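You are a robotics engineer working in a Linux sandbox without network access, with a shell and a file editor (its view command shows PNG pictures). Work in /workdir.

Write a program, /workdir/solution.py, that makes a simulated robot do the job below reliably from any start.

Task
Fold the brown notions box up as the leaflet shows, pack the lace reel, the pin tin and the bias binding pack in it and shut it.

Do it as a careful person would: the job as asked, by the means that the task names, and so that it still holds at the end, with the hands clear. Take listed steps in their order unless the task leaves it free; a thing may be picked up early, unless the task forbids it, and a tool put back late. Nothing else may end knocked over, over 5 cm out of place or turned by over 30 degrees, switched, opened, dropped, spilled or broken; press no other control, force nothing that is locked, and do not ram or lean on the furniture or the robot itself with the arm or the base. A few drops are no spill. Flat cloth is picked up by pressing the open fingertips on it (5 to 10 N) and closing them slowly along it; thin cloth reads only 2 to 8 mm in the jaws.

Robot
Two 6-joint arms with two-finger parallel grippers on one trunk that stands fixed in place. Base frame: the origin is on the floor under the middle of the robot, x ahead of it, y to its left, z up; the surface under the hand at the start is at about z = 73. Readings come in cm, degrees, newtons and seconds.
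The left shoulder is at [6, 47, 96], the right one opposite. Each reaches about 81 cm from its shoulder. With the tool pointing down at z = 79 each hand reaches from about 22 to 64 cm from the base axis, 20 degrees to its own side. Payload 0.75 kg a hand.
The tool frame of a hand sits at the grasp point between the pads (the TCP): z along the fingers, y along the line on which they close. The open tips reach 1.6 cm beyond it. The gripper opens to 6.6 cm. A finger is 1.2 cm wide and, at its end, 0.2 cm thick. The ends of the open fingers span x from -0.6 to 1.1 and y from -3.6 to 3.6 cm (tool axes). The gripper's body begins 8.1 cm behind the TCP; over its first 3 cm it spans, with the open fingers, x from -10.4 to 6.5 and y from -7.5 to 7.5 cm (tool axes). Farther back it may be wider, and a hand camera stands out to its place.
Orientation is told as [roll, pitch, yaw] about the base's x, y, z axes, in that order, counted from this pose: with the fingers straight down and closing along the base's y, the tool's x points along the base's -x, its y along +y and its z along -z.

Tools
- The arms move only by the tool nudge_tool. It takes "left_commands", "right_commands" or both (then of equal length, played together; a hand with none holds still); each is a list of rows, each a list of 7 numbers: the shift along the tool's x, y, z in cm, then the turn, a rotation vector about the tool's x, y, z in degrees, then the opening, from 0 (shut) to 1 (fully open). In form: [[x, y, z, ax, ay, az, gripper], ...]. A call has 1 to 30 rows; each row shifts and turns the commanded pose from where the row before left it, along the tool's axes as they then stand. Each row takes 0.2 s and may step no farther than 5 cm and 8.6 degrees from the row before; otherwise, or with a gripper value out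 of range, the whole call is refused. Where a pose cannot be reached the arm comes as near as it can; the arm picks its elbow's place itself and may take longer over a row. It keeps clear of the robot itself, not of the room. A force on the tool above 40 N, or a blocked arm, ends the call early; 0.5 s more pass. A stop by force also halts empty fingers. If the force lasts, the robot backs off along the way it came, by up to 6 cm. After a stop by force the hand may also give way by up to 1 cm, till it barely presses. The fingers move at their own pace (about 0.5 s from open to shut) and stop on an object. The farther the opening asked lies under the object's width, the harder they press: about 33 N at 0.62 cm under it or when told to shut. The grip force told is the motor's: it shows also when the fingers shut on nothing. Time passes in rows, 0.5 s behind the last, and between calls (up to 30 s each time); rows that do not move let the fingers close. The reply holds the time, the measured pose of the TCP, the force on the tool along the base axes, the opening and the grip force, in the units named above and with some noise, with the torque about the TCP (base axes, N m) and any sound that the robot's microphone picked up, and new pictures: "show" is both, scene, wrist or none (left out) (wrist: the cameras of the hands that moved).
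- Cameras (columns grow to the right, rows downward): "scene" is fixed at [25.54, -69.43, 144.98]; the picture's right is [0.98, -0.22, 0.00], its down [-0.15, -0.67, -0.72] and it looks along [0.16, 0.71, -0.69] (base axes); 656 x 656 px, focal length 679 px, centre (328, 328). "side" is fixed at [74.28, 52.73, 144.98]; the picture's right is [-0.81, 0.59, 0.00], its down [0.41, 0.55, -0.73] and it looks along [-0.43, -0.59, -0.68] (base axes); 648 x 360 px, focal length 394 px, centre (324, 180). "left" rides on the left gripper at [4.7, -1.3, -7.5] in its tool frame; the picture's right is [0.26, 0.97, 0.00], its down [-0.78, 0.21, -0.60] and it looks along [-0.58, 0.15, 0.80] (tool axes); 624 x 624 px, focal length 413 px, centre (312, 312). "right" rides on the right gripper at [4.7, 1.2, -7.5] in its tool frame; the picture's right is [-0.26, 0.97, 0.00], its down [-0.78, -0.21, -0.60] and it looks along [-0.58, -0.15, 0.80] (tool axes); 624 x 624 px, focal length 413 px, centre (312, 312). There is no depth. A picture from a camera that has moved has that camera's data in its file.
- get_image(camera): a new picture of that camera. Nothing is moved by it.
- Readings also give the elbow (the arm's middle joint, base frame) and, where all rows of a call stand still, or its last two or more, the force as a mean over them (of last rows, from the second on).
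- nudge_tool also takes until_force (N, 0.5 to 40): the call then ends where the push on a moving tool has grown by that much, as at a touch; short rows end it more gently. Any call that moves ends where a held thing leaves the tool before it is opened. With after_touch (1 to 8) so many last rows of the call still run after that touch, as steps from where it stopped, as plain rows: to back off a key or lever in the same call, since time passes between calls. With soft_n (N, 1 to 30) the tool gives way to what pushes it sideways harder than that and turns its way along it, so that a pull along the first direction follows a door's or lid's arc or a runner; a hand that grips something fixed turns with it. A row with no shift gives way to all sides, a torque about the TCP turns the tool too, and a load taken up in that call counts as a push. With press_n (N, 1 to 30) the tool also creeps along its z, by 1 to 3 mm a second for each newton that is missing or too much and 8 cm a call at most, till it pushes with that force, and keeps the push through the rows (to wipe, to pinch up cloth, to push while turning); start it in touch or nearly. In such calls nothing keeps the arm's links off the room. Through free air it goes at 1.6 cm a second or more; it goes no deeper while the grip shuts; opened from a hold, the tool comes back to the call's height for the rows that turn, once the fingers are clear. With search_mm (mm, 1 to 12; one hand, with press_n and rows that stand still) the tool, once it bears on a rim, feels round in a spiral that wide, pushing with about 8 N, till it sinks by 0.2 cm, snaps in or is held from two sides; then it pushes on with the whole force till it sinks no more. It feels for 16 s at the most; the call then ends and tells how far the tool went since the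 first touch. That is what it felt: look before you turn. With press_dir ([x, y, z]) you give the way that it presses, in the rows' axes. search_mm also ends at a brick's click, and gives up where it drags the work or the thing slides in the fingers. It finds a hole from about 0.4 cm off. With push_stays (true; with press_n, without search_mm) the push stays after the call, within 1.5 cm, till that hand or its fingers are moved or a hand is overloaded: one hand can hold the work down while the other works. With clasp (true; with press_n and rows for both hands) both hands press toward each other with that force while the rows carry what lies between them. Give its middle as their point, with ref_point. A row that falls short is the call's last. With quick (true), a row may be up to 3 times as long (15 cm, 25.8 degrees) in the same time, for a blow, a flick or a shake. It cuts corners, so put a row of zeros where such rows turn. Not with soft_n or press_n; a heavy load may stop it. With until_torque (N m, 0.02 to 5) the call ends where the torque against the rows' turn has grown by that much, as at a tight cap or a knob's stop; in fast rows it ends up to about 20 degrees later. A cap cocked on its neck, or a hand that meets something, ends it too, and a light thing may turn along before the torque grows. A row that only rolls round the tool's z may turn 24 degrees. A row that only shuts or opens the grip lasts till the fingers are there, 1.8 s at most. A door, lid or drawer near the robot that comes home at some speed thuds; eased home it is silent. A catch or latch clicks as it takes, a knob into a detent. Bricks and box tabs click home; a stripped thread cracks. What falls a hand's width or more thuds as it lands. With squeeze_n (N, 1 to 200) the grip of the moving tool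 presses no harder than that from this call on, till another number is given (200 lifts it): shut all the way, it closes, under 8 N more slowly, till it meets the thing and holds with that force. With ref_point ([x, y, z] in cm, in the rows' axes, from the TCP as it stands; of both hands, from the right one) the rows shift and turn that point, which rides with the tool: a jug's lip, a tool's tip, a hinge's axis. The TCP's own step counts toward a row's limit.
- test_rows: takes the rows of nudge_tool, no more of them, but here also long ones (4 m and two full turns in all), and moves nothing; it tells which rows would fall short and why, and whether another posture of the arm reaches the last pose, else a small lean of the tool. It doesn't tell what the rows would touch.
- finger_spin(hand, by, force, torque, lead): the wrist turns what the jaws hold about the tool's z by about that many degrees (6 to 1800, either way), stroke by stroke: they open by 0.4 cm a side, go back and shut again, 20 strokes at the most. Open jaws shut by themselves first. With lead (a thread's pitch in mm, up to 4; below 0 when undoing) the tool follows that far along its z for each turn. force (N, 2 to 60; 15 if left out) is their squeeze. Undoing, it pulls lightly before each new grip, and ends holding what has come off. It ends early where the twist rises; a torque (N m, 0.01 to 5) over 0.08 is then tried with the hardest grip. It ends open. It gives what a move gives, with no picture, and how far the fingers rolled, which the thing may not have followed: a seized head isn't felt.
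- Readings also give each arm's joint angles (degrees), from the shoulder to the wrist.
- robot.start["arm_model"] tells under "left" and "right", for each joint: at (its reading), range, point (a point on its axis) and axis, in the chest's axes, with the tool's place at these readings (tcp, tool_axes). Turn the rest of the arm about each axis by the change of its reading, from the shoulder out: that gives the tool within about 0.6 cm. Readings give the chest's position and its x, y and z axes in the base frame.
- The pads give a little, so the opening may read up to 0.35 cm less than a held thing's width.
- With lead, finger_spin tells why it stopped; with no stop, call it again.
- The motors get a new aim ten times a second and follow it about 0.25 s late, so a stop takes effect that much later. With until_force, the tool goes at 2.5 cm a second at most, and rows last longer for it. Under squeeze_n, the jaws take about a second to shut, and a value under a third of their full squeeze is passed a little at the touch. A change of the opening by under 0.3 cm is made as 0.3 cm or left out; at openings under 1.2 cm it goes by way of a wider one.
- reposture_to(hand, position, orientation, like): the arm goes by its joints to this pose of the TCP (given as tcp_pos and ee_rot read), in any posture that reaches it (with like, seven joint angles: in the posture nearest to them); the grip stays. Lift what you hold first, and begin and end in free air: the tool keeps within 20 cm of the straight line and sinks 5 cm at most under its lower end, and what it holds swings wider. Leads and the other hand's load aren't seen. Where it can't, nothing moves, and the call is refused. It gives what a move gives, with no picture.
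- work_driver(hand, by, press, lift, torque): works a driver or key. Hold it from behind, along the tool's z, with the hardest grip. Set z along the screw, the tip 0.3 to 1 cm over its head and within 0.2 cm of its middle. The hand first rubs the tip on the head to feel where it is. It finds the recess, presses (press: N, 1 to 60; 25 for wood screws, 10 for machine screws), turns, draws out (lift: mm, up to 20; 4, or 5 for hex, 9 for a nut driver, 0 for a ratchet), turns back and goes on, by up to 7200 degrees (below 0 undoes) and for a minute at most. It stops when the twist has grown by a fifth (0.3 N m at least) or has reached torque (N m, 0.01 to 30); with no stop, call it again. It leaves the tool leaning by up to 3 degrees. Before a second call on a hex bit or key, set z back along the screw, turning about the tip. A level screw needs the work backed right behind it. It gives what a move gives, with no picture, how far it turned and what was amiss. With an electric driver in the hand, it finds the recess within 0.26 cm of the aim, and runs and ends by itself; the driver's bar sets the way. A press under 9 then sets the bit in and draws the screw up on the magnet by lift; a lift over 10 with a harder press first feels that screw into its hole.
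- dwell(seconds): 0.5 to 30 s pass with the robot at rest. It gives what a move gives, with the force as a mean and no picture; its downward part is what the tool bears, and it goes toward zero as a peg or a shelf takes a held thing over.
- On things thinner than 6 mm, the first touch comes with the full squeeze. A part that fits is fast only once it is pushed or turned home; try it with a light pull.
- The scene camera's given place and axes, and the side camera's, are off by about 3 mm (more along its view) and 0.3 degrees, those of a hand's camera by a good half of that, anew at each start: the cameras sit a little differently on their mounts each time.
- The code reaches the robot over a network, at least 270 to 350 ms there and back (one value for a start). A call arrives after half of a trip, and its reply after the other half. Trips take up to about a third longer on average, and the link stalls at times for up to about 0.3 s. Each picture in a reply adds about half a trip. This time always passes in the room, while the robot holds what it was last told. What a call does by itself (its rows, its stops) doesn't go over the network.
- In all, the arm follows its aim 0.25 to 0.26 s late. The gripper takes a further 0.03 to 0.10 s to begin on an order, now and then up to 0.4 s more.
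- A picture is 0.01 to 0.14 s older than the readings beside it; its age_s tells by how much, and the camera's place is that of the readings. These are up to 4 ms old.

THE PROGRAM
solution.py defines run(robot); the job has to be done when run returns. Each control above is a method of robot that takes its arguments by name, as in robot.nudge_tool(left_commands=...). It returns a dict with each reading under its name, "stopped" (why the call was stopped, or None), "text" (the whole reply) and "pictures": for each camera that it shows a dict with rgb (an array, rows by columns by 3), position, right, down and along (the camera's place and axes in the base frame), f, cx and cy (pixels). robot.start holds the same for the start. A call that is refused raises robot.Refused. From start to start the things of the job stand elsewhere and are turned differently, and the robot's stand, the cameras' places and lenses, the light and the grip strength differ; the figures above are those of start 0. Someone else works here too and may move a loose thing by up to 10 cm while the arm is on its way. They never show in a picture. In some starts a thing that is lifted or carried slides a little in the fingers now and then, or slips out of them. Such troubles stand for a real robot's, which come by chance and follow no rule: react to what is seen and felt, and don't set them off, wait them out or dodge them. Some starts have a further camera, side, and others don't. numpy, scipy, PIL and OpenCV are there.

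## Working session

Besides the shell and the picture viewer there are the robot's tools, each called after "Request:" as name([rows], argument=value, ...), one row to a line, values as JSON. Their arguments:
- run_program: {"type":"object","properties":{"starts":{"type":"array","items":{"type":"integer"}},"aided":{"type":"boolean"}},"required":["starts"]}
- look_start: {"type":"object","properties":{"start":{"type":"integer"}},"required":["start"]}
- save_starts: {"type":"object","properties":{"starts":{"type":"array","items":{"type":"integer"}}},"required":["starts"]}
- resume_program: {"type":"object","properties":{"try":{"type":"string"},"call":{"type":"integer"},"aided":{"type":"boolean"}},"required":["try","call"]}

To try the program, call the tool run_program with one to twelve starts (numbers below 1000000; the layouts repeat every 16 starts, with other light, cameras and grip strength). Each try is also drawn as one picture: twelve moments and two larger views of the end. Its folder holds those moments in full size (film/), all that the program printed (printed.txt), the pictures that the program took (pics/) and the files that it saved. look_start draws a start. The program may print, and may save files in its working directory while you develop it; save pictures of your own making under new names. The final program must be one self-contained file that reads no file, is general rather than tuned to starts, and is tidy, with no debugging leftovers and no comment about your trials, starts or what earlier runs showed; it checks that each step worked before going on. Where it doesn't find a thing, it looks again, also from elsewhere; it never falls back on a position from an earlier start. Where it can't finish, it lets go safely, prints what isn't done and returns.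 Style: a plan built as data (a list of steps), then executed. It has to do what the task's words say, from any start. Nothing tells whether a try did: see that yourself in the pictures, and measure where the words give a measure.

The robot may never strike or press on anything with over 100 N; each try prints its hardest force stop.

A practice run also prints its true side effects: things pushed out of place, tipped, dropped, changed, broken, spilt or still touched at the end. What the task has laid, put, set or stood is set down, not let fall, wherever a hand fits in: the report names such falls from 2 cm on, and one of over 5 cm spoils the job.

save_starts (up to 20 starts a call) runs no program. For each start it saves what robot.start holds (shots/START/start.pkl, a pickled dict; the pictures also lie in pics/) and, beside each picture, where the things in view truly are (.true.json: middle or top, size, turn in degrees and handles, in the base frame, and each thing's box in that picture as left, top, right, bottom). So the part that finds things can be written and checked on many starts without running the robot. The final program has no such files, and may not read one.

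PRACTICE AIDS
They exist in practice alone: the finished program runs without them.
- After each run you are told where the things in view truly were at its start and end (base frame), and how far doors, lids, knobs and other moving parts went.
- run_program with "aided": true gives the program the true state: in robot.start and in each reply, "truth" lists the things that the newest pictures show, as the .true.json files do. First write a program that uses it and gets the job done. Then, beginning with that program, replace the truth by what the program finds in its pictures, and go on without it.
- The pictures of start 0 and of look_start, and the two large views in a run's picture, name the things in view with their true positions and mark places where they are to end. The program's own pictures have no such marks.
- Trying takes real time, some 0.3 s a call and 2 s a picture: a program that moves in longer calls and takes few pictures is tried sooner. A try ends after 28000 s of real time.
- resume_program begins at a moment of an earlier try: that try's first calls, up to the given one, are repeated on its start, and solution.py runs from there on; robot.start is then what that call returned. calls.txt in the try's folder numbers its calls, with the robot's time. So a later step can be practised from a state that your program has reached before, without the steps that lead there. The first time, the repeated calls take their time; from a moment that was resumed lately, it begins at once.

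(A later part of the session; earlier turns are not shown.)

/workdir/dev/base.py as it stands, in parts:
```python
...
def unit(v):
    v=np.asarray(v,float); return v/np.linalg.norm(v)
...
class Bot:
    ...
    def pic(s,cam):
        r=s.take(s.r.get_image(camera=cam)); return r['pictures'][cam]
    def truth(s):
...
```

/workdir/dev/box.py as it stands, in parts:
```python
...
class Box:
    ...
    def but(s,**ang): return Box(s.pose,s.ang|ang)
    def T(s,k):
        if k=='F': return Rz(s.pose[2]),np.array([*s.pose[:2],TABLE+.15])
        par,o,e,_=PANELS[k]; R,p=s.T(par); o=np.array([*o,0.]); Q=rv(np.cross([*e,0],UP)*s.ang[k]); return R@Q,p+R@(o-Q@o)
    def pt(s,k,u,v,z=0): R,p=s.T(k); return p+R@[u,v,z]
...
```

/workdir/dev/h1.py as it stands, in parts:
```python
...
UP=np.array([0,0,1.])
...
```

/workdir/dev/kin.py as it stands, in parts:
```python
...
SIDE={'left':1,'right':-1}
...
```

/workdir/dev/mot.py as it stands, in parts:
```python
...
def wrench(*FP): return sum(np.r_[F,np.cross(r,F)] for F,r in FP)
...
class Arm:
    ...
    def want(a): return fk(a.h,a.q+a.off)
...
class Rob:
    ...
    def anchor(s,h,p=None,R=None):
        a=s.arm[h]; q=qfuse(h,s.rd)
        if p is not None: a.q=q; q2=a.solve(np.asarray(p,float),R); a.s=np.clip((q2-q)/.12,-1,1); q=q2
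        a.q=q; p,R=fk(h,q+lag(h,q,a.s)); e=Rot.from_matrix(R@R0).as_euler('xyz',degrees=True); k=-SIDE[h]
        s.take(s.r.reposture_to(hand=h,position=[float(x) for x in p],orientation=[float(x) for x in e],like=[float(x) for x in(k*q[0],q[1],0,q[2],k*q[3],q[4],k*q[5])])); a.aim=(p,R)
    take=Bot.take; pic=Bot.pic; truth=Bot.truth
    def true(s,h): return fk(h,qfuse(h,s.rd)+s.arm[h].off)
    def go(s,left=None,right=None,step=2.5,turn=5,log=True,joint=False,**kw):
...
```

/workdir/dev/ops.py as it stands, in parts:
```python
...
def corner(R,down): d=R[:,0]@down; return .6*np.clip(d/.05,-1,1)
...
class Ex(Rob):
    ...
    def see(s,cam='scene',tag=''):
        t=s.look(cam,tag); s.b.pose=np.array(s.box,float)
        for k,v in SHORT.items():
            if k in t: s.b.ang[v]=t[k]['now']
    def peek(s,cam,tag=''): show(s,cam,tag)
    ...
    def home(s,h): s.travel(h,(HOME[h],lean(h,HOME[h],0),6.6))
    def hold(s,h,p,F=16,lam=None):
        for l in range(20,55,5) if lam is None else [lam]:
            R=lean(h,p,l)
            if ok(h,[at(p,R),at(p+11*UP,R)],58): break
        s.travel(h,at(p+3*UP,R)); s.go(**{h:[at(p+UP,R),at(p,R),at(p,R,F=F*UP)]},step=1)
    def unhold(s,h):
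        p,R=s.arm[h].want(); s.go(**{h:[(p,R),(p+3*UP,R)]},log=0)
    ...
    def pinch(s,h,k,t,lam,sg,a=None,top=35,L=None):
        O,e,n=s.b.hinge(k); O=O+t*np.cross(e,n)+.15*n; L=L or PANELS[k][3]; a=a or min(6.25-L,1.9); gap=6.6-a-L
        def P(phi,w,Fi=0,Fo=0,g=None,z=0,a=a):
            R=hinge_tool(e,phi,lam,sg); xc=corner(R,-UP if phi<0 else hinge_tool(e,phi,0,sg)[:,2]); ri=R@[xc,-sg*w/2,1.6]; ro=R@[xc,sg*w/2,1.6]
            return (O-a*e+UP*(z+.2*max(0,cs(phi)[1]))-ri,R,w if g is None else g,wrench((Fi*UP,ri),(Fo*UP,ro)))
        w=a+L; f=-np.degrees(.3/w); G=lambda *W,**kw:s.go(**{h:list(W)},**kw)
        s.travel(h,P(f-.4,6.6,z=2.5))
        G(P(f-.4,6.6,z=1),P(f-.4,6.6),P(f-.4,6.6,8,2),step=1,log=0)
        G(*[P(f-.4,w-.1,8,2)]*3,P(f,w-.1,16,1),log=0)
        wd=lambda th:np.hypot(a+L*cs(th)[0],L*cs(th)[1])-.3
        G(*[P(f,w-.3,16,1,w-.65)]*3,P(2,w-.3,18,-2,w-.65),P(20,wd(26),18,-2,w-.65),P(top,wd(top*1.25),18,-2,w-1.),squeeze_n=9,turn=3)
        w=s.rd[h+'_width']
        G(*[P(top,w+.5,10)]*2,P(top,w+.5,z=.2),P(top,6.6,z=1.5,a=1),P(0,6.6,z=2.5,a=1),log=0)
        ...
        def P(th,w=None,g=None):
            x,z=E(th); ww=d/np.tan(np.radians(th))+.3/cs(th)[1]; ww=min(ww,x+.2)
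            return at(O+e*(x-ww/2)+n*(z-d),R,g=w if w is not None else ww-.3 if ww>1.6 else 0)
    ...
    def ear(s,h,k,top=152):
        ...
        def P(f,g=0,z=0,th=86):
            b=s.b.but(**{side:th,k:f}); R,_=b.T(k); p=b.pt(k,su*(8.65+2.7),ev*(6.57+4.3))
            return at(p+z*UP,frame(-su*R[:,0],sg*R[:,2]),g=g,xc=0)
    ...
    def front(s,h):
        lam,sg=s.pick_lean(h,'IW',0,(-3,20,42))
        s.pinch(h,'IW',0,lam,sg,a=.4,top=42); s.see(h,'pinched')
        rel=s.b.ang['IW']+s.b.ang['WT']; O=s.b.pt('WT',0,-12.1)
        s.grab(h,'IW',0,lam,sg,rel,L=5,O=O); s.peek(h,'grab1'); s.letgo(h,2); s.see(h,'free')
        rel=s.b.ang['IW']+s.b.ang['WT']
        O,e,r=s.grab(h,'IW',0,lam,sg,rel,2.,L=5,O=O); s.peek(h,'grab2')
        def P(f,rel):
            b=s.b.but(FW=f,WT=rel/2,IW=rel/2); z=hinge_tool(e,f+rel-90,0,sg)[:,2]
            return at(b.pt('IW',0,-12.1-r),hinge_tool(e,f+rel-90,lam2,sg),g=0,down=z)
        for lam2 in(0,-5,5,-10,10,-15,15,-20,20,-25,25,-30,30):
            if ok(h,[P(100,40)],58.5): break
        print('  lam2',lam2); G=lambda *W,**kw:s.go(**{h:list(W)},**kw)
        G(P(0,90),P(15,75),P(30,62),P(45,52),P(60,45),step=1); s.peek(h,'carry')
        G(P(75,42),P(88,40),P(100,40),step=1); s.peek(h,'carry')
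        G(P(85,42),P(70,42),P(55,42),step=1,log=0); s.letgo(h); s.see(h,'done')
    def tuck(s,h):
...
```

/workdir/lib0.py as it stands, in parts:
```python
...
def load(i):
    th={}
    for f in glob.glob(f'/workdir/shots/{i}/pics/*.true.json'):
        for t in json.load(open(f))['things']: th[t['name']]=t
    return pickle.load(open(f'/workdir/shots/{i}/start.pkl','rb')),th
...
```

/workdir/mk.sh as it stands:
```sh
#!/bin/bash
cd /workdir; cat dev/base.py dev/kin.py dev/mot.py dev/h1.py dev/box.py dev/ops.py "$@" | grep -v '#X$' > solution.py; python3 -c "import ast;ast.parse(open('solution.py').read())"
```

Request:
run_program(starts=[9], aided=true)

```text
start 9: the program crashed; ended at 157 s after 79 calls; force stops 0; side effects: notions box lid is still touched; notions box right front ear is still touched; picture: runs/024_start9/film.png
truly, at the start (base frame, cm): brown notions box middle [44.6, -11.6, 73.1], turned 3.0 degrees; lace reel middle [44.2, 34.4, 73.9], turned -4.0 degrees; brown notions box inside top [44.6, -11.4, 73.3], turned 3.0 degrees; pin tin middle [34.6, -34.6, 73.9], turned 95.0 degrees; bias binding pack middle [32.8, 25.2, 73.8], turned -43.0 degrees; brown notions box left front ear middle [34.0, -21.6, 73.1], turned to -0.0 degrees (shut 90.0, open 0.0); brown notions box left side middle [33.5, -12.1, 73.1], turned to 0.0 degrees (shut 90.0, open 0.0); brown notions box front wall middle [45.0, -20.9, 73.1], turned to -0.0 degrees (shut 90.0, open 0.0); brown notions box wall top middle [45.1, -23.6, 73.1], turned to -0.0 degrees (shut 90.0, open 0.0); brown notions box inner wall middle [45.3, -26.3, 73.1], turned to 0.0 degrees (shut 90.0, open 0.0); brown notions box lid flap middle [43.4, 14.9, 73.1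], turned to 0.0 degrees (shut 90.0, open 0.0); brown notions box left back ear middle [33.1, -2.8, 73.1], turned to 0.0 degrees (shut 90.0, open 0.0); brown notions box back wall middle [44.2, -2.3, 73.1], turned to -0.0 degrees (shut 90.0, open 0.0); brown notions box left lid wing middle [33.8, 6.4, 73.1], turned to 0.0 degrees (shut 90.0, open 0.0); brown notions box lid middle [43.8, 6.5, 73.1], turned to -0.0 degrees (shut 90.0, open 0.0); brown notions box right front ear middle [56.1, -20.6, 73.1], turned to -0.0 degrees (shut 90.0, open 0.0)
truly, at the end (base frame, cm): brown notions box middle [38.7, -1.1, 73.2], turned -1.0 degrees; lace reel middle [44.2, 34.4, 73.9], turned -4.0 degrees; brown notions box inside top [38.7, -0.9, 73.4], turned -1.0 degrees; pin tin middle [34.6, -34.6, 73.9], turned 95.0 degrees; bias binding pack middle [34.2, 37.0, 73.8], turned -43.0 degrees; brown notions box right front ear middle [45.9, -5.3, 75.7], turned to 149.3 degrees (shut 90.0, open 0.0); brown notions box lid middle [39.1, 17.0, 73.1], turned to 1.4 degrees (shut 90.0, open 0.0); brown notions box right side middle [47.5, -1.3, 75.7], turned to 85.9 degrees (shut 90.0, open 0.0); brown notions box lid flap middle [39.2, 25.4, 73.1], turned to 0.1 degrees (shut 90.0, open 0.0); brown notions box left lid wing middle [29.1, 17.5, 73.2], turned to 0.1 degrees (shut 90.0, open 0.0); brown notions box right lid wing middle [49.1, 17.1, 73.2], turned to 0.1 degrees (shut 90.0, open 0.0); brown notions box front wall middle [38.5, -10.4, 73.2], turned to 0.2 degrees (shut 90.0, open 0.0); brown notions box back wall middle [38.9, 8.3, 73.2], turned to -1.6 degrees (shut 90.0, open 0.0); brown notions box right back ear middle [47.7, 8.0, 75.7], turned to -1.1 degrees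 (shut 90.0, open 0.0); brown notions box wall top middle [38.4, -13.1, 73.2], turned to -0.0 degrees (shut 90.0, open 0.0); brown notions box left back ear middle [29.5, 8.4, 75.6], turned to -1.1 degrees (shut 90.0, open 0.0)
truly, parts that move: brown notions box left front ear turns from 90 (shut) to 0 (open) degrees: -0 at the start, -3.9 to 0.2 on the way, -1.2 at the end; brown notions box left side turns from 90 (shut) to 0 (open) degrees: 0 at the start, 0 to 137.8 on the way, 74.6 at the end; brown notions box front wall turns from 90 (shut) to 0 (open) degrees: -0 at the start, -0 to 0.2 on the way, 0.2 at the end; brown notions box wall top turns from 90 (shut) to 0 (open) degrees: -0 at the start, -0 to -0 on the way, -0 at the end; brown notions box inner wall turns from 90 (shut) to 0 (open) degrees: 0 at the start, 0 to 0 on the way, -0 at the end; brown notions box lid flap turns from 90 (shut) to 0 (open) degrees: 0 at the start, 0 to 0.1 on the way, 0.1 at the end; brown notions box left back ear turns from 90 (shut) to 0 (open) degrees: 0 at the start, -3.9 to 0.4 on the way, -1.1 at the end; brown notions box back wall turns from 90 (shut) to 0 (open) degrees: -0 at the start, -1.6 to 1.6 on the way, -1.6 at the end
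 0 RS=139 RF=-4 RB=-4
   done [49] [38.7, -1.1, 73.2] -1.0 0 RS=74 RF=-1 RB=-1
  lean LS right -20 1
#55 t=111 r e=[-0.05 -0.09 -0.02] er=[-0.3  0.4 -0. ] F=[-6. -6. 24.] w=5.49 g=5.7
   pinched [57] [38.7, -1.1, 73.2] -1.0 0 LS=19 RB=-1
#60 t=121 r e=[-0.08 -0.02  0.06] er=[-0.  -0.3  0.4] F=[-4. -5.  3.] w=0.21 g=29.9
   grab1 [61] [38.7, -1.1, 73.3] -1.0 2 LS=88 RB=-1 BW=2
   free [63] [38.7, -1.1, 73.2] -1.0 0 LS=45 RB=-1
#66 t=130 r e=[-0.46  0.07  0.03] er=[-0.3 -0.1  1.1] F=[-5. -6.  3.] w=0.44 g=3.2
   grab2 [67] [38.6, -1.1, 73.2] -1.0 0 LS=81 RB=-1
#68 t=135 r e=[-0.01  0.19  0.28] er=[ 0.5 -0.3  0.4] F=[-7. -4.  5.] w=0.21 g=30.1
   over [69] [38.6, -1.1, 73.2] -1.0 0 LS=138 LF=-4 LB=-4
   done [72] [38.6, -1.1, 73.2] -1.0 0 LS=75 LF=-1 LB=-1 RB=-1
  ear RF (np.float64(1.0000000000000004), 1)
   held [77] [38.6, -1.1, 73.2] -1.0 0 RS=86 RB=-1
#78 t=156 r e=[-0.22  0.29  0.09] er=[ 0.4 -0.   1.6] F=[-12. -12.   2.] w=0.18 g=29.5
   turned [79] [38.7, -1.1, 73.2] -1.0 0 RS=86 RF=149 LB=-1 RB=-1 BW=-2 LID=1
Traceback (most recent call last):
  File "solution.py", line 336, in run
    b.ear('right','RF'); b.ear('right','LF'); b.home('right')
    ~~~~~^^^^^^^^^^^^^^
  File "solution.py", line 293, in ear
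    G(*[P(f,th=83) for f in np.linspace(top,92,9)],*[P(92,2.5,th=83)]*3,P(92,2.5,4,th=83),turn=8,log=0); s.see(h,'done')
    ~^^^^^^^^^^^^^^^^^^^^^^^^^^^^^^^^^^^^^^^^^^^^^^^^^^^^^^^^^^^^^^^^^^^^^^^^^^^^^^^^^^^^^^^^^^^^^^^^^^
  File "solution.py", line 290, in <lambda>
    sg=best[1]; print('  ear',k,best); G=lambda *W,**kw:s.go(**{h:list(W)},**kw)
                                                        ~~~~^^^^^^^^^^^^^^^^^^^^
  File "solution.py", line 146, in go
    a=s.arm[h]; rows[h].append(a.row(q1+(q2-q1)*k/n if joint else a.solve(p+(p2-p)*k/n,R@rv(d*k/n)),g,w1+(w2-w1)*k/n))
                                                                  ~~~~~~~^^^^^^^^^^^^^^^^^^^^^^^^^^
  File "solution.py", line 115, in solve
    if q is None or (q<LO+1).any() or (q>HI-1).any() or q[2]<20: raise RuntimeError(f'unreachable {a.h} {p} {q}')
                                                                 ^^^^^^^^^^^^^^^^^^^^^^^^^^^^^^^^^^^^^^^^^^^^^^^^
RuntimeError: unreachable right [45.72 -4.01 77.66] [ 45.54  70.91  24.26   5.08  89.66 108.37]
```

```bash
cd /workdir && python3 - <<'E'
s=open('dev/ops.py').read()
s=s.replace("b=s.b.but(**{side:th,k:f}); R,_=b.T(k); p=b.pt(k,su*(8.65+2.7),ev*(6.57+4.3))","R,_=s.b.but(**{side:90 if su>0 else 86,k:f}).T(k); p=s.b.but(**{side:th,k:f}).pt(k,su*(8.65+2.7),ev*(6.57+4.3))")
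s=s.replace("th=83","th=85")
open('dev/ops.py','w').write(s)
E
cat > dev/e14.py <<'E'
def run(robot):
    b=Ex(robot,9,[38.6,-1.1,-.7],dict(LS=75,RS=74),['right'])
    b.ear('right','RF'); b.ear('right','LF'); b.home('right')
    b.hold('right',b.b.pt('FW',0,-11,.15)); b.anchor('left'); b.unhold('left')
    b.ear('left','RB'); b.ear('left','LB'); b.home('left')
    b.hold('left',b.b.pt('LID',0,20,.15)); b.unhold('right'); b.home('right'); b.see()
    b.front('right'); b.see(); b.tuck('right'); b.home('right'); b.see()
E
./mk.sh dev/e14.py
```

```text
(no output)
```

Request:
resume_program(try="024_start9", call=72, aided=true)

```text
start 9: the program crashed; ended at 203 s after 31 calls; force stops 0; side effects: notions box front is still touched; notions box right back ear is still touched; picture: runs/025_start9/film.png
truly, at the start (base frame, cm): brown notions box middle [44.6, -11.6, 73.1], turned 3.0 degrees; lace reel middle [44.2, 34.4, 73.9], turned -4.0 degrees; brown notions box inside top [44.6, -11.4, 73.3], turned 3.0 degrees; pin tin middle [34.6, -34.6, 73.9], turned 95.0 degrees; bias binding pack middle [32.8, 25.2, 73.8], turned -43.0 degrees; brown notions box left front ear middle [34.0, -21.6, 73.1], turned to -0.0 degrees (shut 90.0, open 0.0); brown notions box left side middle [33.5, -12.1, 73.1], turned to 0.0 degrees (shut 90.0, open 0.0); brown notions box front wall middle [45.0, -20.9, 73.1], turned to -0.0 degrees (shut 90.0, open 0.0); brown notions box wall top middle [45.1, -23.6, 73.1], turned to -0.0 degrees (shut 90.0, open 0.0); brown notions box inner wall middle [45.3, -26.3, 73.1], turned to 0.0 degrees (shut 90.0, open 0.0); brown notions box lid flap middle [43.4, 14.9, 73.1], turned to 0.0 degrees (shut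 90.0, open 0.0); brown notions box left back ear middle [33.1, -2.8, 73.1], turned to 0.0 degrees (shut 90.0, open 0.0); brown notions box back wall middle [44.2, -2.3, 73.1], turned to -0.0 degrees (shut 90.0, open 0.0); brown notions box left lid wing middle [33.8, 6.4, 73.1], turned to 0.0 degrees (shut 90.0, open 0.0); brown notions box lid middle [43.8, 6.5, 73.1], turned to -0.0 degrees (shut 90.0, open 0.0); brown notions box right front ear middle [56.1, -20.6, 73.1], turned to -0.0 degrees (shut 90.0, open 0.0)
truly, at the end (base frame, cm): brown notions box middle [38.8, -1.1, 73.1], turned -1.0 degrees; lace reel middle [44.2, 34.4, 73.9], turned -4.0 degrees; brown notions box inside top [38.8, -0.9, 73.3], turned -1.0 degrees; pin tin middle [34.6, -34.6, 73.9], turned 95.0 degrees; bias binding pack middle [34.2, 37.0, 73.8], turned -43.0 degrees; brown notions box wall top middle [38.6, -13.1, 73.1], turned to 0.7 degrees (shut 90.0, open 0.0); brown notions box right back ear middle [47.7, 8.0, 75.5], turned to -1.2 degrees (shut 90.0, open 0.0); brown notions box front wall middle [38.6, -10.4, 73.1], turned to -0.1 degrees (shut 90.0, open 0.0); brown notions box inner wall middle [38.5, -15.8, 73.2], turned to -0.0 degrees (shut 90.0, open 0.0); brown notions box right front ear middle [44.5, -8.3, 75.6], turned to 79.6 degrees (shut 90.0, open 0.0); brown notions box left front ear middle [32.2, -8.0, 76.2], turned to 80.5 degrees (shut 90.0, open 0.0); brown notions box right lid wing middle [49.1, 17.2, 73.2], turned to 0.1 degrees (shut 90.0, open 0.0); brown notions box back wall middle [39.0, 8.3, 73.1], turned to 0.0 degrees (shut 90.0, open 0.0); brown notions box right side middle [47.5, -1.2, 75.6], turned to 89.0 degrees (shut 90.0, open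 0.0); brown notions box lid middle [39.1, 17.1, 73.1], turned to -0.0 degrees (shut 90.0, open 0.0); brown notions box left side middle [29.5, -0.9, 75.5], turned to 74.9 degrees (shut 90.0, open 0.0)
truly, parts that move: brown notions box left front ear turns from 90 (shut) to 0 (open) degrees: -0 at the start, -3.9 to 151.9 on the way, 80.5 at the end; brown notions box left side turns from 90 (shut) to 0 (open) degrees: 0 at the start, 0 to 137.8 on the way, 74.9 at the end; brown notions box front wall turns from 90 (shut) to 0 (open) degrees: -0 at the start, -0.1 to 0.2 on the way, -0.1 at the end; brown notions box wall top turns from 90 (shut) to 0 (open) degrees: -0 at the start, -0 to 0.7 on the way, 0.7 at the end; brown notions box inner wall turns from 90 (shut) to 0 (open) degrees: 0 at the start, 0 to 0 on the way, -0 at the end; brown notions box lid flap turns from 90 (shut) to 0 (open) degrees: 0 at the start, 0 to 0.1 on the way, 0.1 at the end; brown notions box left back ear turns from 90 (shut) to 0 (open) degrees: 0 at the start, -3.9 to 0.4 on the way, -1.1 at the end; brown notions box back wall turns from 90 (shut) to 0 (open) degrees: -0 at the start, -1 to 1.6 on the way, 0 at the end
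  ear RF (np.float64(1.0), 1)
   held [6] [38.7, -1.1, 73.2] -1.0 0 RS=89 RF=-2 RB=-1
#7 t=157 r e=[-0.21  0.18  0.02] er=[-0.   0.   1.1] F=[-13. -12.   2.] w=0.18 g=30.1
   turned [8] [38.8, -1.1, 73.3] -1.0 0 RS=90 RF=150 LB=-1 RB=-1 BW=-1 LID=1
   done [10] [38.8, -1.1, 73.2] -1.0 0 RS=74 RF=80 LB=-1
  ear LF (np.float64(-1.0000000000000002), 1)
   held [15] [38.8, -1.1, 73.2] -1.0 0 LS=85 LB=-1
#16 t=177 r e=[-0.03 -0.29 -0.05] er=[-0.3  0.3 -0.2] F=[-3. -6.  3.] w=0.18 g=29.7
   turned [17] [38.8, -1.1, 73.2] -1.0 0 LS=86 LF=152 RF=80 LB=-1
   done [19] [38.8, -1.1, 73.2] -1.0 0 LS=75 LF=80 RF=80
#24 t=192 r e=[-0.23 -0.11  0.01] er=[-0.2  0.2  0. ] F=[-6. -6. 34.] w=0.0 g=23.7
  ear RB (np.float64(1.0), -1)
   held [31] [38.8, -1.1, 73.1] -1.0 0 LS=75 RS=89 LF=80 RF=80 RB=-1 WT=1
Traceback (most recent call last):
  File "solution.py", line 333, in run
    b.ear('left','RB'); b.ear('left','LB'); b.home('left')
    ~~~~~^^^^^^^^^^^^^
  File "solution.py", line 292, in ear
    G(*[P(f) for f in np.linspace(0,top,20)],turn=8.1); s.peek(h,'turned')
    ~^^^^^^^^^^^^^^^^^^^^^^^^^^^^^^^^^^^^^^^^^^^^^^^^^
  File "solution.py", line 290, in <lambda>
    sg=best[1]; print('  ear',k,best); G=lambda *W,**kw:s.go(**{h:list(W)},**kw)
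                                                        ~~~~^^^^^^^^^^^^^^^^^^^^
  File "solution.py", line 146, in go
    a=s.arm[h]; rows[h].append(a.row(q1+(q2-q1)*k/n if joint else a.solve(p+(p2-p)*k/n,R@rv(d*k/n)),g,w1+(w2-w1)*k/n))
                                                                  ~~~~~~~^^^^^^^^^^^^^^^^^^^^^^^^^^
  File "solution.py", line 115, in solve
    if q is None or (q<LO+1).any() or (q>HI-1).any() or q[2]<20: raise RuntimeError(f'unreachable {a.h} {p} {q}')
                                                                 ^^^^^^^^^^^^^^^^^^^^^^^^^^^^^^^^^^^^^^^^^^^^^^^^
RuntimeError: unreachable left [45.68  1.55 77.58] [ -48.88   72.34   21.23   -0.     86.43 -109.81]
```

```bash
cd /workdir && grep -n "" runs/025_start9/calls.txt | sed -n 88,104p; cat >> dev/ops.py <<'E'
    def shift(s,d):
        W={}
        for h in SIDE:
            p,R=s.arm[h].want(); r=R@[corner(R,-UP),0,1.6]; u=-.5*14*unit(d); F=lambda f:wrench((f,r))
            W[h]=[(p,R,0,F(14*UP)),(p,R,0,F(14*UP+u)),(p+d,R,0,F(14*UP+u)),(p+d,R,0,F(16*UP))]
        s.go(**W,step=.7); s.see('right','shifted')
    def regain(s,h,F):
        a=s.arm[h]; p,R=a.want(); s.anchor(h,p+1.5*UP,R)
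E
cat > dev/e14.py <<'E'
def run(robot):
    b=Ex(robot,9,[38.8,-1.1,-1],dict(LS=75,RS=74,LF=80,RF=80))
    b.hold('left',b.b.pt('LID',0,20,.15)); b.home('right')
    b.hold('right',b.b.pt('FW',0,-11,.15)); b.shift(np.array([-.5,3,0])); b.unhold('left')
    b.ear('left','RB'); b.ear('left','LB'); b.home('left')
    b.hold('left',b.b.pt('LID',0,20,.15)); b.unhold('right'); b.home('right'); b.see()
    b.front('right'); b.see(); b.tuck('right'); b.home('right'); b.see()
E
./mk.sh dev/e14.py
```

```text
88:88 176.9 s nudge_tool
89:89 177.2 s get_image
90:90 181.2 s nudge_tool
91:91 181.6 s get_image
92:92 182.9 s nudge_tool
93:93 185.8 s nudge_tool
94:94 188.0 s nudge_tool
95:95 189.4 s nudge_tool
96:96 191.6 s nudge_tool
97:97 192.7 s reposture_to
98:98 194.1 s nudge_tool
99:99 195.3 s nudge_tool
100:100 198.4 s nudge_tool
101:101 199.4 s nudge_tool
102:102 202.4 s nudge_tool
103:103 202.7 s get_image
```

Request:
resume_program(try="025_start9", call=91, aided=true)

```text
start 9: the program crashed; ended at 295 s after 58 calls; force stops 1, the hardest at 46 N; side effects: notions box lid is still touched; picture: runs/026_start9/film.png
truly, at the start (base frame, cm): brown notions box middle [44.6, -11.6, 73.1], turned 3.0 degrees; lace reel middle [44.2, 34.4, 73.9], turned -4.0 degrees; brown notions box inside top [44.6, -11.4, 73.3], turned 3.0 degrees; pin tin middle [34.6, -34.6, 73.9], turned 95.0 degrees; bias binding pack middle [32.8, 25.2, 73.8], turned -43.0 degrees; brown notions box left front ear middle [34.0, -21.6, 73.1], turned to -0.0 degrees (shut 90.0, open 0.0); brown notions box left side middle [33.5, -12.1, 73.1], turned to 0.0 degrees (shut 90.0, open 0.0); brown notions box front wall middle [45.0, -20.9, 73.1], turned to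 -0.0 degrees (shut 90.0, open 0.0); brown notions box wall top middle [45.1, -23.6, 73.1], turned to -0.0 degrees (shut 90.0, open 0.0); brown notions box inner wall middle [45.3, -26.3, 73.1], turned to 0.0 degrees (shut 90.0, open 0.0); brown notions box lid flap middle [43.4, 14.9, 73.1], turned to 0.0 degrees (shut 90.0, open 0.0); brown notions box left back ear middle [33.1, -2.8, 73.1], turned to 0.0 degrees (shut 90.0, open 0.0); brown notions box back wall middle [44.2, -2.3, 73.1], turned to -0.0 degrees (shut 90.0, open 0.0); brown notions box left lid wing middle [33.8, 6.4, 73.1], turned to 0.0 degrees (shut 90.0, open 0.0); brown notions box lid middle [43.8, 6.5, 73.1], turned to -0.0 degrees (shut 90.0, open 0.0); brown notions box right front ear middle [56.1, -20.6, 73.1], turned to -0.0 degrees (shut 90.0, open 0.0)
truly, at the end (base frame, cm): brown notions box middle [38.8, 1.6, 73.2], turned -2.0 degrees; lace reel middle [44.2, 34.4, 73.9], turned -4.0 degrees; brown notions box inside top [38.8, 1.7, 73.3], turned -2.0 degrees; pin tin middle [34.6, -34.6, 73.9], turned 95.0 degrees; bias binding pack middle [34.2, 37.0, 73.8], turned -43.0 degrees; brown notions box lid middle [39.4, 19.7, 73.1], turned to 0.0 degrees (shut 90.0, open 0.0); brown notions box lid flap middle [39.7, 28.0, 73.2], turned to 0.1 degrees (shut 90.0, open 0.0); brown notions box wall top middle [38.3, -10.5, 73.2], turned to -1.5 degrees (shut 90.0, open 0.0); brown notions box inner wall middle [38.3, -13.2, 73.3], turned to 5.6 degrees (shut 90.0, open 0.0); brown notions box front wall middle [38.4, -7.7, 73.2], turned to 0.2 degrees (shut 90.0, open 0.0); brown notions box left front ear middle [32.0, -5.2, 76.2], turned to 80.5 degrees (shut 90.0, open 0.0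); brown notions box right front ear middle [45.0, -5.8, 76.2], turned to 79.4 degrees (shut 90.0, open 0.0); brown notions box left lid wing middle [29.5, 20.3, 73.2], turned to 0.1 degrees (shut 90.0, open 0.0); brown notions box right lid wing middle [49.4, 19.6, 73.2], turned to 0.1 degrees (shut 90.0, open 0.0); brown notions box back wall middle [39.1, 10.9, 73.2], turned to -0.0 degrees (shut 90.0, open 0.0); brown notions box left back ear middle [32.3, 8.8, 76.2], turned to 80.5 degrees (shut 90.0, open 0.0)
truly, parts that move: brown notions box left front ear turns from 90 (shut) to 0 (open) degrees: -0 at the start, -1.2 to 151.9 on the way, 80.5 at the end; brown notions box left side turns from 90 (shut) to 0 (open) degrees: 0 at the start, 0 to 85.8 on the way, 75.1 at the end; brown notions box front wall turns from 90 (shut) to 0 (open) degrees: -0 at the start, -0.1 to 0.2 on the way, 0.2 at the end; brown notions box wall top turns from 90 (shut) to 0 (open) degrees: -0 at the start, -1.6 to 0.5 on the way, -1.5 at the end; brown notions box inner wall turns from 90 (shut) to 0 (open) degrees: 0 at the start, 0 to 5.6 on the way, 5.6 at the end; brown notions box lid flap turns from 90 (shut) to 0 (open) degrees: 0 at the start, 0 to 0.1 on the way, 0.1 at the end; brown notions box left back ear turns from 90 (shut) to 0 (open) degrees: 0 at the start, -1.2 to 151.6 on the way, 80.5 at the end; brown notions box back wall turns from 90 (shut) to 0 (open) degrees: -0 at the start, -1 to -0 on the way, -0 at the end
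4] er=[-0.6 -0.1  0.2] F=[-4.  7.  2.] w=0.18 g=30.6
   turned [30] [38.9, 1.5, 73.2] -1.0 0 LS=85 RS=75 LF=80 RF=80 LB=152 RB=81
   done [32] [38.9, 1.5, 73.2] -1.0 0 LS=75 RS=75 LF=80 RF=80 LB=81 RB=81
#37 t=253 l e=[-0.23  0.18  0.03] er=[ 0.2  0.4 -0.2] F=[-7.  5. 33.] w=0.0 g=21.7
    [41] [38.9, 1.5, 73.2] -1.0 0 LS=75 RS=75 LF=80 RF=79 LB=80 RB=81
  lean IW right -30 -1
   TXT ['stopped in row 5 (right hand): the force on the tool passed its limit at 46 N (the readings are from after the stop); the commanded pose is now the measured one']
   TXT ['stopped in row 22 (right hand): the held thing left the tool; the commanded pose is now the measured one']
#46 t=274 r e=[0. 0. 0.] er=[0. 0. 0.] F=[4. 9. 1.] w=3.95 g=0.0
   pinched [48] [38.8, 1.6, 73.2] -2.0 0 LF=80 RF=79 LB=80 WT=-2 IW=6
#51 t=284 r e=[0.15 0.25 0.9 ] er=[ 1.2 -0.8 -0.1] F=[-4. -7.  3.] w=0.0 g=23.6
   grab1 [52] [38.8, 1.6, 73.2] -2.0 0 LF=80 RF=79 LB=80 WT=-2 IW=6
   free [54] [38.8, 1.6, 73.2] -2.0 0 LF=80 RF=79 LB=80 WT=-2 IW=6
#57 t=295 r e=[0.21 0.09 0.95] er=[ 1.2 -0.7 -0.6] F=[-4. -8.  2.] w=0.0 g=23.6
   grab2 [58] [38.8, 1.6, 73.2] -2.0 0 LF=80 RF=79 LB=80 WT=-2 IW=6
  lam2 30
Traceback (most recent call last):
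  File "solution.py", line 343, in run
    b.front('right'); b.see(); b.tuck('right'); b.home('right'); b.see()
    ~~~~~~~^^^^^^^^^
  File "solution.py", line 316, in front
    G(P(0,90),P(15,75),P(30,62),P(45,52),P(60,45),step=1); s.peek(h,'carry')
    ~^^^^^^^^^^^^^^^^^^^^^^^^^^^^^^^^^^^^^^^^^^^^^^^^^^^^
  File "solution.py", line 315, in <lambda>
    print('  lam2',lam2); G=lambda *W,**kw:s.go(**{h:list(W)},**kw)
                                           ~~~~^^^^^^^^^^^^^^^^^^^^
  File "solution.py", line 146, in go
    a=s.arm[h]; rows[h].append(a.row(q1+(q2-q1)*k/n if joint else a.solve(p+(p2-p)*k/n,R@rv(d*k/n)),g,w1+(w2-w1)*k/n))
                                                                  ~~~~~~~^^^^^^^^^^^^^^^^^^^^^^^^^^
  File "solution.py", line 115, in solve
    if q is None or (q<LO+1).any() or (q>HI-1).any() or q[2]<20: raise RuntimeError(f'unreachable {a.h} {p} {q}')
                                                                 ^^^^^^^^^^^^^^^^^^^^^^^^^^^^^^^^^^^^^^^^^^^^^^^^
RuntimeError: unreachable right [38.77 -6.8  84.05] None
```

```bash
cd /workdir && python3 - <<'E'
import json,glob,pickle,numpy as np,cv2
from PIL import Image
ims=[]
for st in range(16):
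    D={}
    for f in glob.glob(f'shots/{st}/pics/*.true.json'):
        t=json.load(open(f)); t=t.get('things',t) if isinstance(t,dict) else t
        for x in t: D[x['name']]=x
    g=lambda k:(D[k]['centre'][:2] if k in D else None)
    print(st,g('brown notions box'),D['brown notions box']['yaw'],'tin',g('pin tin'),'reel',g('lace reel'),'pack',g('bias binding pack'),[k for k in D if 'notions' not in k and k not in('pin tin','lace reel','bias binding pack')])
    S=pickle.load(open(f'shots/{st}/start.pkl','rb'))['pictures']
    X,Y=np.meshgrid(np.arange(85,15,-.36),np.arange(62,-62,-.36),indexing='ij'); P=np.stack([X,Y,X*0+73],-1); out=np.zeros((*X.shape,3),np.uint8)
    for k in('side','scene'):
        if k not in S: continue
        c=S[k]; d=(P-c['position'])@np.array([c['right'],c['down'],c['along']]).T; q=(d[...,:2]/d[...,2:]*c['f']+[c['cx'],c['cy']]).astype(np.float32)
        w=cv2.remap(c['rgb'],q[...,0],q[...,1],cv2.INTER_LINEAR); m=(w.sum(2)>0)&(d[...,2]>0)
        dark=w.max(2)<70
        m&=~(dark&(out.sum(2)>0)); out[m]=w[m]
    for y in(-40,-20,0,20,40): cv2.line(out,(int((62-y)/.36),0),(int((62-y)/.36),200),(255,255,0),1)
    for x in(30,60): cv2.line(out,(0,int((85-x)/.36)),(400,int((85-x)/.36)),(255,255,0),1)
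    cv2.putText(out,str(st),(3,14),0,.5,(255,0,0),2); ims.append(out)
Image.fromarray(np.vstack([np.hstack(ims[i:i+4]) for i in range(0,16,4)])).save('tmp/top.png')
E
```

```text
0 [44.3, -9.5] -12.0 tin [42.2, -35.8] reel [39.6, 27.9] pack [36.0, 19.7] []
1 [46.9, -4.3] 11.0 tin [53.5, -39.7] reel [45.8, 33.4] pack [33.1, 33.8] []
2 [45.8, -3.9] 17.0 tin [51.6, -29.7] reel [55.0, 27.6] pack [41.5, 31.0] []
3 [42.3, 0.1] -2.0 tin [48.4, -30.0] reel [53.2, 36.7] pack [32.4, 40.1] []
4 [48.4, -3.0] 1.0 tin [53.8, -30.1] reel [45.0, 33.9] pack [66.1, 18.0] []
5 [43.2, -3.2] -21.0 tin [35.5, -29.9] reel [71.1, 22.8] pack [41.3, 30.1] []
6 [43.5, -15.4] 163.0 tin [37.2, -50.7] reel [55.2, 22.4] pack [44.5, 16.5] []
7 [41.9, -4.5] -12.0 tin [58.4, -31.6] reel [34.7, 40.8] pack [51.3, 33.9] []
8 [40.9, -8.2] 7.0 tin [48.9, -34.1] reel [34.2, 34.7] pack [34.2, 26.2] []
9 [44.6, -11.6] 3.0 tin [34.6, -34.6] reel [44.2, 34.4] pack [32.8, 25.2] []
10 [46.2, 9.1] 4.0 tin [54.8, -32.7] reel [58.4, 43.7] pack [39.4, 44.2] []
11 [41.5, 4.6] -34.0 tin [56.6, -18.8] reel [48.5, 40.4] pack [62.7, 37.3] []
12 [44.3, -8.8] 28.0 tin [42.2, -33.9] reel [57.5, 22.0] pack [37.6, 26.2] []
13 [38.1, -4.3] 35.0 tin [31.2, -34.2] reel [40.6, 38.3] pack [41.6, 29.5] []
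14 [46.8, -1.4] -6.0 tin [34.8, -24.7] reel [54.5, 43.9] pack [45.1, 33.7] ['folded red blouse']
15 [41.5, -2.1] -1.0 tin [41.2, -33.4] reel [56.0, 22.7] pack [62.0, 33.4] []
```

View /workdir/tmp/top.png

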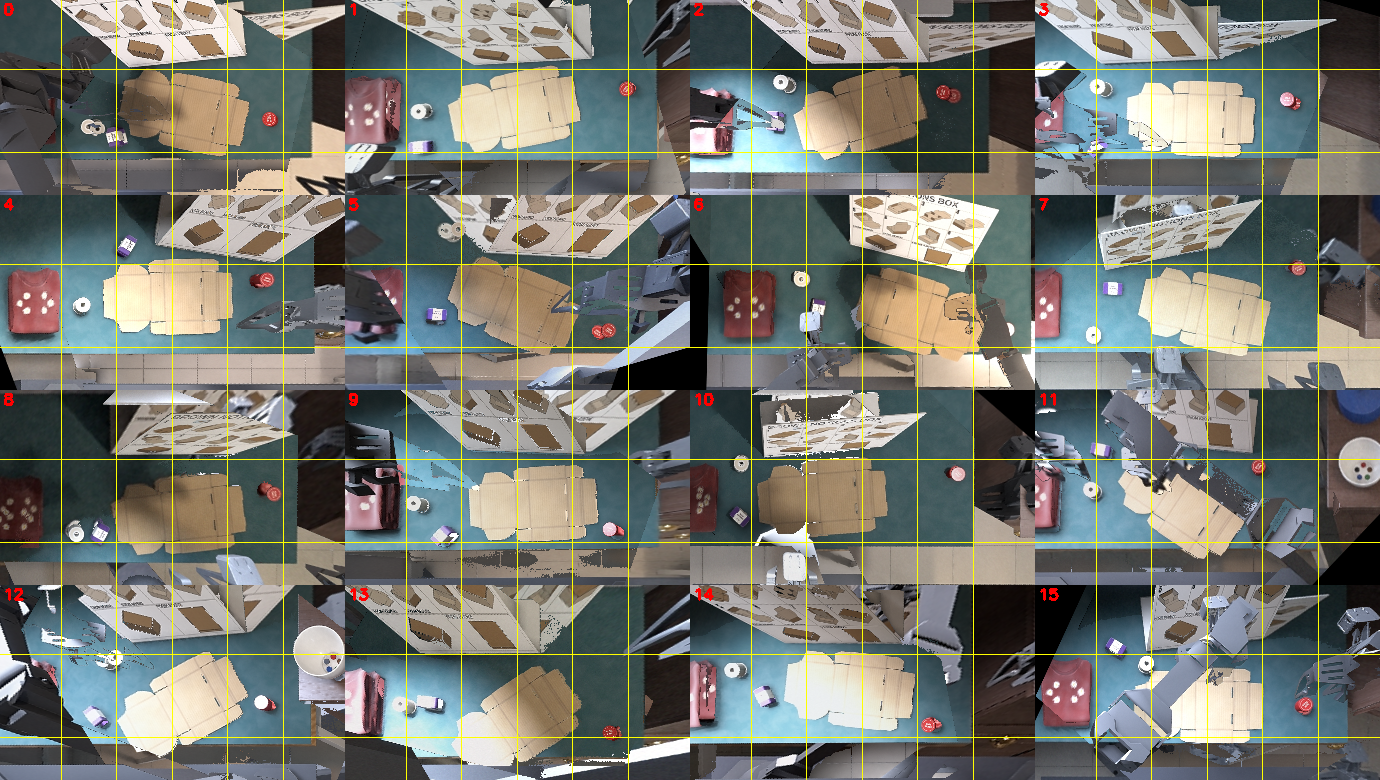

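```bash
cd /workdir
sed -n 125,136p runs/026_start9/calls.txt; sed -i "s/s.pinch(h,'IW',0,lam,sg,a=.4,top=42)/s.pinch(h,'IW',0,lam,sg,a=1.,top=42)/" dev/ops.py
cat > dev/e14.py <<'E'
def run(robot):
    b=Ex(robot,9,[38.9,1.5,-1],dict(LS=75,RS=74,LF=80,RF=80,LB=80,RB=80))
    b.hold('right',b.b.pt('FW',0,-11,.15),14); b.hold('left',b.b.pt('LID',0,20,.15),14)
    b.shift(np.array([0,-11,0])); b.unhold('right'); b.see()
    b.front('right'); b.see(); b.tuck('right'); b.home('right'); b.see()
E
./mk.sh dev/e14.py
```

```text
125 247.2 s nudge_tool
126 249.7 s nudge_tool
127 251.1 s nudge_tool
128 253.3 s nudge_tool
129 255.3 s nudge_tool
130 256.7 s nudge_tool
131 258.9 s nudge_tool
132 259.2 s get_image
133 263.4 s nudge_tool
134 265.1 s nudge_tool
135 266.9 s nudge_tool
136 269.0 s nudge_tool
```

Request:
resume_program(try="026_start9", call=123, aided=true)

```text
start 9: the program ran to its end; ended at 348 s after 61 calls; force stops 1, the hardest at 49 N; side effects: notions box lid is still touched; picture: runs/027_start9/film.png
truly, at the start (base frame, cm): brown notions box middle [44.6, -11.6, 73.1], turned 3.0 degrees; lace reel middle [44.2, 34.4, 73.9], turned -4.0 degrees; brown notions box inside top [44.6, -11.4, 73.3], turned 3.0 degrees; pin tin middle [34.6, -34.6, 73.9], turned 95.0 degrees; bias binding pack middle [32.8, 25.2, 73.8], turned -43.0 degrees; brown notions box left front ear middle [34.0, -21.6, 73.1], turned to -0.0 degrees (shut 90.0, open 0.0); brown notions box left side middle [33.5, -12.1, 73.1], turned to 0.0 degrees (shut 90.0, open 0.0); brown notions box front wall middle [45.0, -20.9, 73.1], turned to -0.0 degrees (shut 90.0, open 0.0); brown notions box wall top middle [45.1, -23.6, 73.1], turned to -0.0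 degrees (shut 90.0, open 0.0); brown notions box inner wall middle [45.3, -26.3, 73.1], turned to 0.0 degrees (shut 90.0, open 0.0); brown notions box lid flap middle [43.4, 14.9, 73.1], turned to 0.0 degrees (shut 90.0, open 0.0); brown notions box left back ear middle [33.1, -2.8, 73.1], turned to 0.0 degrees (shut 90.0, open 0.0); brown notions box back wall middle [44.2, -2.3, 73.1], turned to -0.0 degrees (shut 90.0, open 0.0); brown notions box left lid wing middle [33.8, 6.4, 73.1], turned to 0.0 degrees (shut 90.0, open 0.0); brown notions box lid middle [43.8, 6.5, 73.1], turned to -0.0 degrees (shut 90.0, open 0.0); brown notions box right front ear middle [56.1, -20.6, 73.1], turned to -0.0 degrees (shut 90.0, open 0.0)
truly, at the end (base frame, cm): brown notions box middle [39.7, -8.4, 73.2], turned -2.0 degrees; lace reel middle [44.2, 34.4, 73.9], turned -4.0 degrees; brown notions box inside top [39.7, -8.2, 73.3], turned -2.0 degrees; pin tin middle [34.6, -34.6, 73.9], turned 95.0 degrees; bias binding pack middle [34.2, 37.0, 73.8], turned -43.0 degrees; brown notions box lid middle [40.3, 9.8, 73.1], turned to 0.0 degrees (shut 90.0, open 0.0); brown notions box lid flap middle [40.5, 18.1, 73.2], turned to 0.1 degrees (shut 90.0, open 0.0); brown notions box left lid wing middle [30.3, 10.4, 73.2], turned to 0.1 degrees (shut 90.0, open 0.0); brown notions box right lid wing middle [50.3, 9.8, 73.2], turned to 0.1 degrees (shut 90.0, open 0.0); brown notions box back wall middle [40.0, 1.0, 73.2], turned to -0.0 degrees (shut 90.0, open 0.0); brown notions box left back ear middle [33.2, -1.1, 76.2], turned to 80.3 degrees (shut 90.0, open 0.0); brown notions box right back ear middle [46.7, -1.5, 76.2], turned to 80.4 degrees (shut 90.0, open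 0.0); brown notions box left side middle [30.5, -8.1, 75.5], turned to 74.9 degrees (shut 90.0, open 0.0); brown notions box right side middle [49.0, -8.6, 75.5], turned to 74.4 degrees (shut 90.0, open 0.0); brown notions box left front ear middle [33.0, -15.2, 76.2], turned to 80.2 degrees (shut 90.0, open 0.0); brown notions box right front ear middle [46.1, -15.7, 76.2], turned to 79.3 degrees (shut 90.0, open 0.0)
truly, parts that move: brown notions box left front ear turns from 90 (shut) to 0 (open) degrees: -0 at the start, -0 to 80.5 on the way, 80.2 at the end; brown notions box left side turns from 90 (shut) to 0 (open) degrees: 0 at the start, 0 to 85.7 on the way, 74.9 at the end; brown notions box front wall turns from 90 (shut) to 0 (open) degrees: -0 at the start, -0.1 to 0.2 on the way, -0 at the end; brown notions box wall top turns from 90 (shut) to 0 (open) degrees: -0 at the start, -0.1 to 0.5 on the way, -0.1 at the end; brown notions box inner wall turns from 90 (shut) to 0 (open) degrees: 0 at the start, 0 to 0.2 on the way, 0.1 at the end; brown notions box lid flap turns from 90 (shut) to 0 (open) degrees: 0 at the start, 0 to 0.1 on the way, 0.1 at the end; brown notions box left back ear turns from 90 (shut) to 0 (open) degrees: 0 at the start, -1.1 to 151.6 on the way, 80.3 at the end; brown notions box back wall turns from 90 (shut) to 0 (open) degrees: -0 at the start, -0.5 to -0 on the way, -0 at the end
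#6 t=251 r e=[ 0.07 -0.19  0.01] er=[-0.1  0.1  0. ] F=[-5. -7. 28.] w=0.0 g=23.3
#10 t=259 l e=[-0.14  0.06 -0.  ] er=[0.1 0.3 0.2] F=[-9.  6. 30.] w=0.0 g=23.7
#11 t=264 l e=[0.67 0.71 0.08] er=[ 0.5 -0.   0.4] F=[-4.  9. 26.] w=0.0 g=23.7
#11 t=264 r e=[ 0.07 -0.18  0.04] er=[ 0.1 -0.1 -0.3] F=[ 4.  1. 11.] w=0.0 g=23.4
   shifted [12] [39.6, -8.3, 73.2] -2.0 0 LF=80 RF=79 LB=80
    [14] [39.6, -8.3, 73.2] -2.0 0 LF=80 RF=79 LB=80 RB=80
  lean IW right 0 -1
#20 t=281 r e=[-0.16 -0.67 -0.3 ] er=[-1.   1.  -0.2] F=[-7. -9. 21.] w=4.37 g=0.1
   pinched [22] [39.7, -8.3, 73.2] -2.0 0 LF=80 RF=79 LB=80 RB=80
#27 t=295 r e=[-0.18  0.01 -0.02] er=[-0.  0.  0.] F=[-5. -6.  3.] w=0.0 g=23.2
   grab1 [28] [39.7, -8.3, 73.2] -2.0 0 LF=80 RF=79 LB=80 RB=80
   free [30] [39.7, -8.3, 73.2] -2.0 0 LF=80 RF=79 LB=80 RB=80
#35 t=307 r e=[-0.15 -0.07 -0.  ] er=[ 0.1 -0.   0. ] F=[-6. -5.  1.] w=0.0 g=23.1
   grab2 [36] [39.7, -8.3, 73.2] -2.0 0 LF=80 RF=79 LB=80 RB=80
  lam2 -25
#37 t=311 r e=[-0.21 -0.14 -0.09] er=[0.1 0.3 0.1] F=[-5. -7.  2.] w=0.0 g=23.5
   carry [38] [39.7, -8.3, 73.2] -2.0 0 LF=80 RF=79 LB=80 RB=80
#39 t=314 r e=[-0.26  0.04 -0.06] er=[ 0.1  0.5 -0.1] F=[ -7. -15.   3.] w=0.0 g=23.0
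   carry [40] [39.7, -8.3, 73.2] -2.0 0 LS=75 RS=74 LF=80 RF=79 LB=80 RB=80
   done [43] [39.7, -8.3, 73.2] -2.0 0 LF=80 RF=79 LB=80 RB=80
    [44] [39.7, -8.3, 73.2] -2.0 0 LF=80 RF=79 LB=80 RB=80
   TXT ['stopped in row 4 (right hand): the force on the tool passed its limit at 49 N (the readings are from after the stop); the commanded pose is now the measured one']
#47 t=328 r e=[0. 0. 0.] er=[0. 0. 0.] F=[-3. -2.  3.] w=6.58 g=0.1
   t1 [48] [39.7, -8.3, 73.2] -2.0 0 LF=80 RF=79 LB=80
#49 t=333 r e=[ 0.35 -0.06  0.76] er=[ 0.5 -0.9 -0.4] F=[-7. -6.  2.] w=6.6 g=0.1
   t2 [50] [39.7, -8.4, 73.2] -2.0 0 RS=74 LF=80 RF=79
#51 t=335 r e=[ 0.36 -0.01  0.62] er=[ 0.5 -0.9 -0.3] F=[-3. -2.  4.] w=5.51 g=0.1
   t3 [52] [39.7, -8.4, 73.2] -2.0 0 RS=74 LF=80 RF=79
#53 t=337 r e=[0.39 0.12 0.67] er=[ 0.4 -0.8 -0.4] F=[-6. -6.  3.] w=2.21 g=0.1
   t4 [54] [39.7, -8.4, 73.2] -2.0 0 RS=74 LF=80 RF=79
#55 t=339 r e=[0.39 0.18 0.59] er=[ 0.5 -0.8 -0.3] F=[4. 3. 2.] w=0.0 g=23.6
   t5 [56] [39.7, -8.4, 73.2] -2.0 0 RS=74 LF=80 RF=79
   done [58] [39.7, -8.4, 73.2] -2.0 0 RS=74 LF=80 RF=79
    [61] [39.7, -8.4, 73.2] -2.0 0 LS=75 RS=74 LF=80 RF=79 LB=80 RB=80
```

```bash
cd /workdir && sed -n 134,146p runs/027_start9/calls.txt; python3 - <<'E'
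s=open('dev/ops.py').read()
s=s.replace("G(P(f-.4,6.6,z=1),P(f-.4,6.6),P(f-.4,6.6,8,2),step=1,log=0)","G(P(f-.4,6.6,z=1),P(f-.4,6.6),P(f-.4,6.6,8,2),step=1,log=DBG); DBG and s.peek(h)")
s=s.replace("G(*[P(f-.4,w-.1,8,2)]*3,P(f,w-.1,16,1),log=0)","G(*[P(f-.4,w-.1,8,2)]*3,P(f,w-.1,16,1),log=DBG); DBG and s.peek(h)")
s=s.replace("G(*[P(f,w-.3,16,1,w-.65)]*3,P(2,w-.3,18,-2,w-.65),P(20","G(*[P(f,w-.3,16,1,w-.65)]*3,squeeze_n=9,log=DBG); DBG and s.peek(h)\n        G(P(2,w-.3,18,-2,w-.65),log=DBG); DBG and s.peek(h)\n        G(P(20")
s="DBG=0\n"+s
open('dev/ops.py','w').write(s)
E
cat > dev/e14.py <<'E'
DBG=1
def run(robot):
    b=Ex(robot,9,[39.6,-8.3,-2],dict(LS=75,RS=74,LF=80,RF=80,LB=80,RB=80),['right'])
    b.see('right'); b.pinch('right','IW',0,0,-1,a=1.,top=42); b.see('right')
E
./mk.sh dev/e14.py
```

```text
134 264.0 s nudge_tool
135 264.3 s get_image
136 266.5 s nudge_tool
137 266.8 s get_image
138 268.4 s nudge_tool
139 271.2 s nudge_tool
140 272.8 s nudge_tool
141 274.6 s nudge_tool
142 276.4 s nudge_tool
143 281.1 s nudge_tool
144 284.9 s nudge_tool
145 285.2 s get_image
146 286.8 s nudge_tool
```

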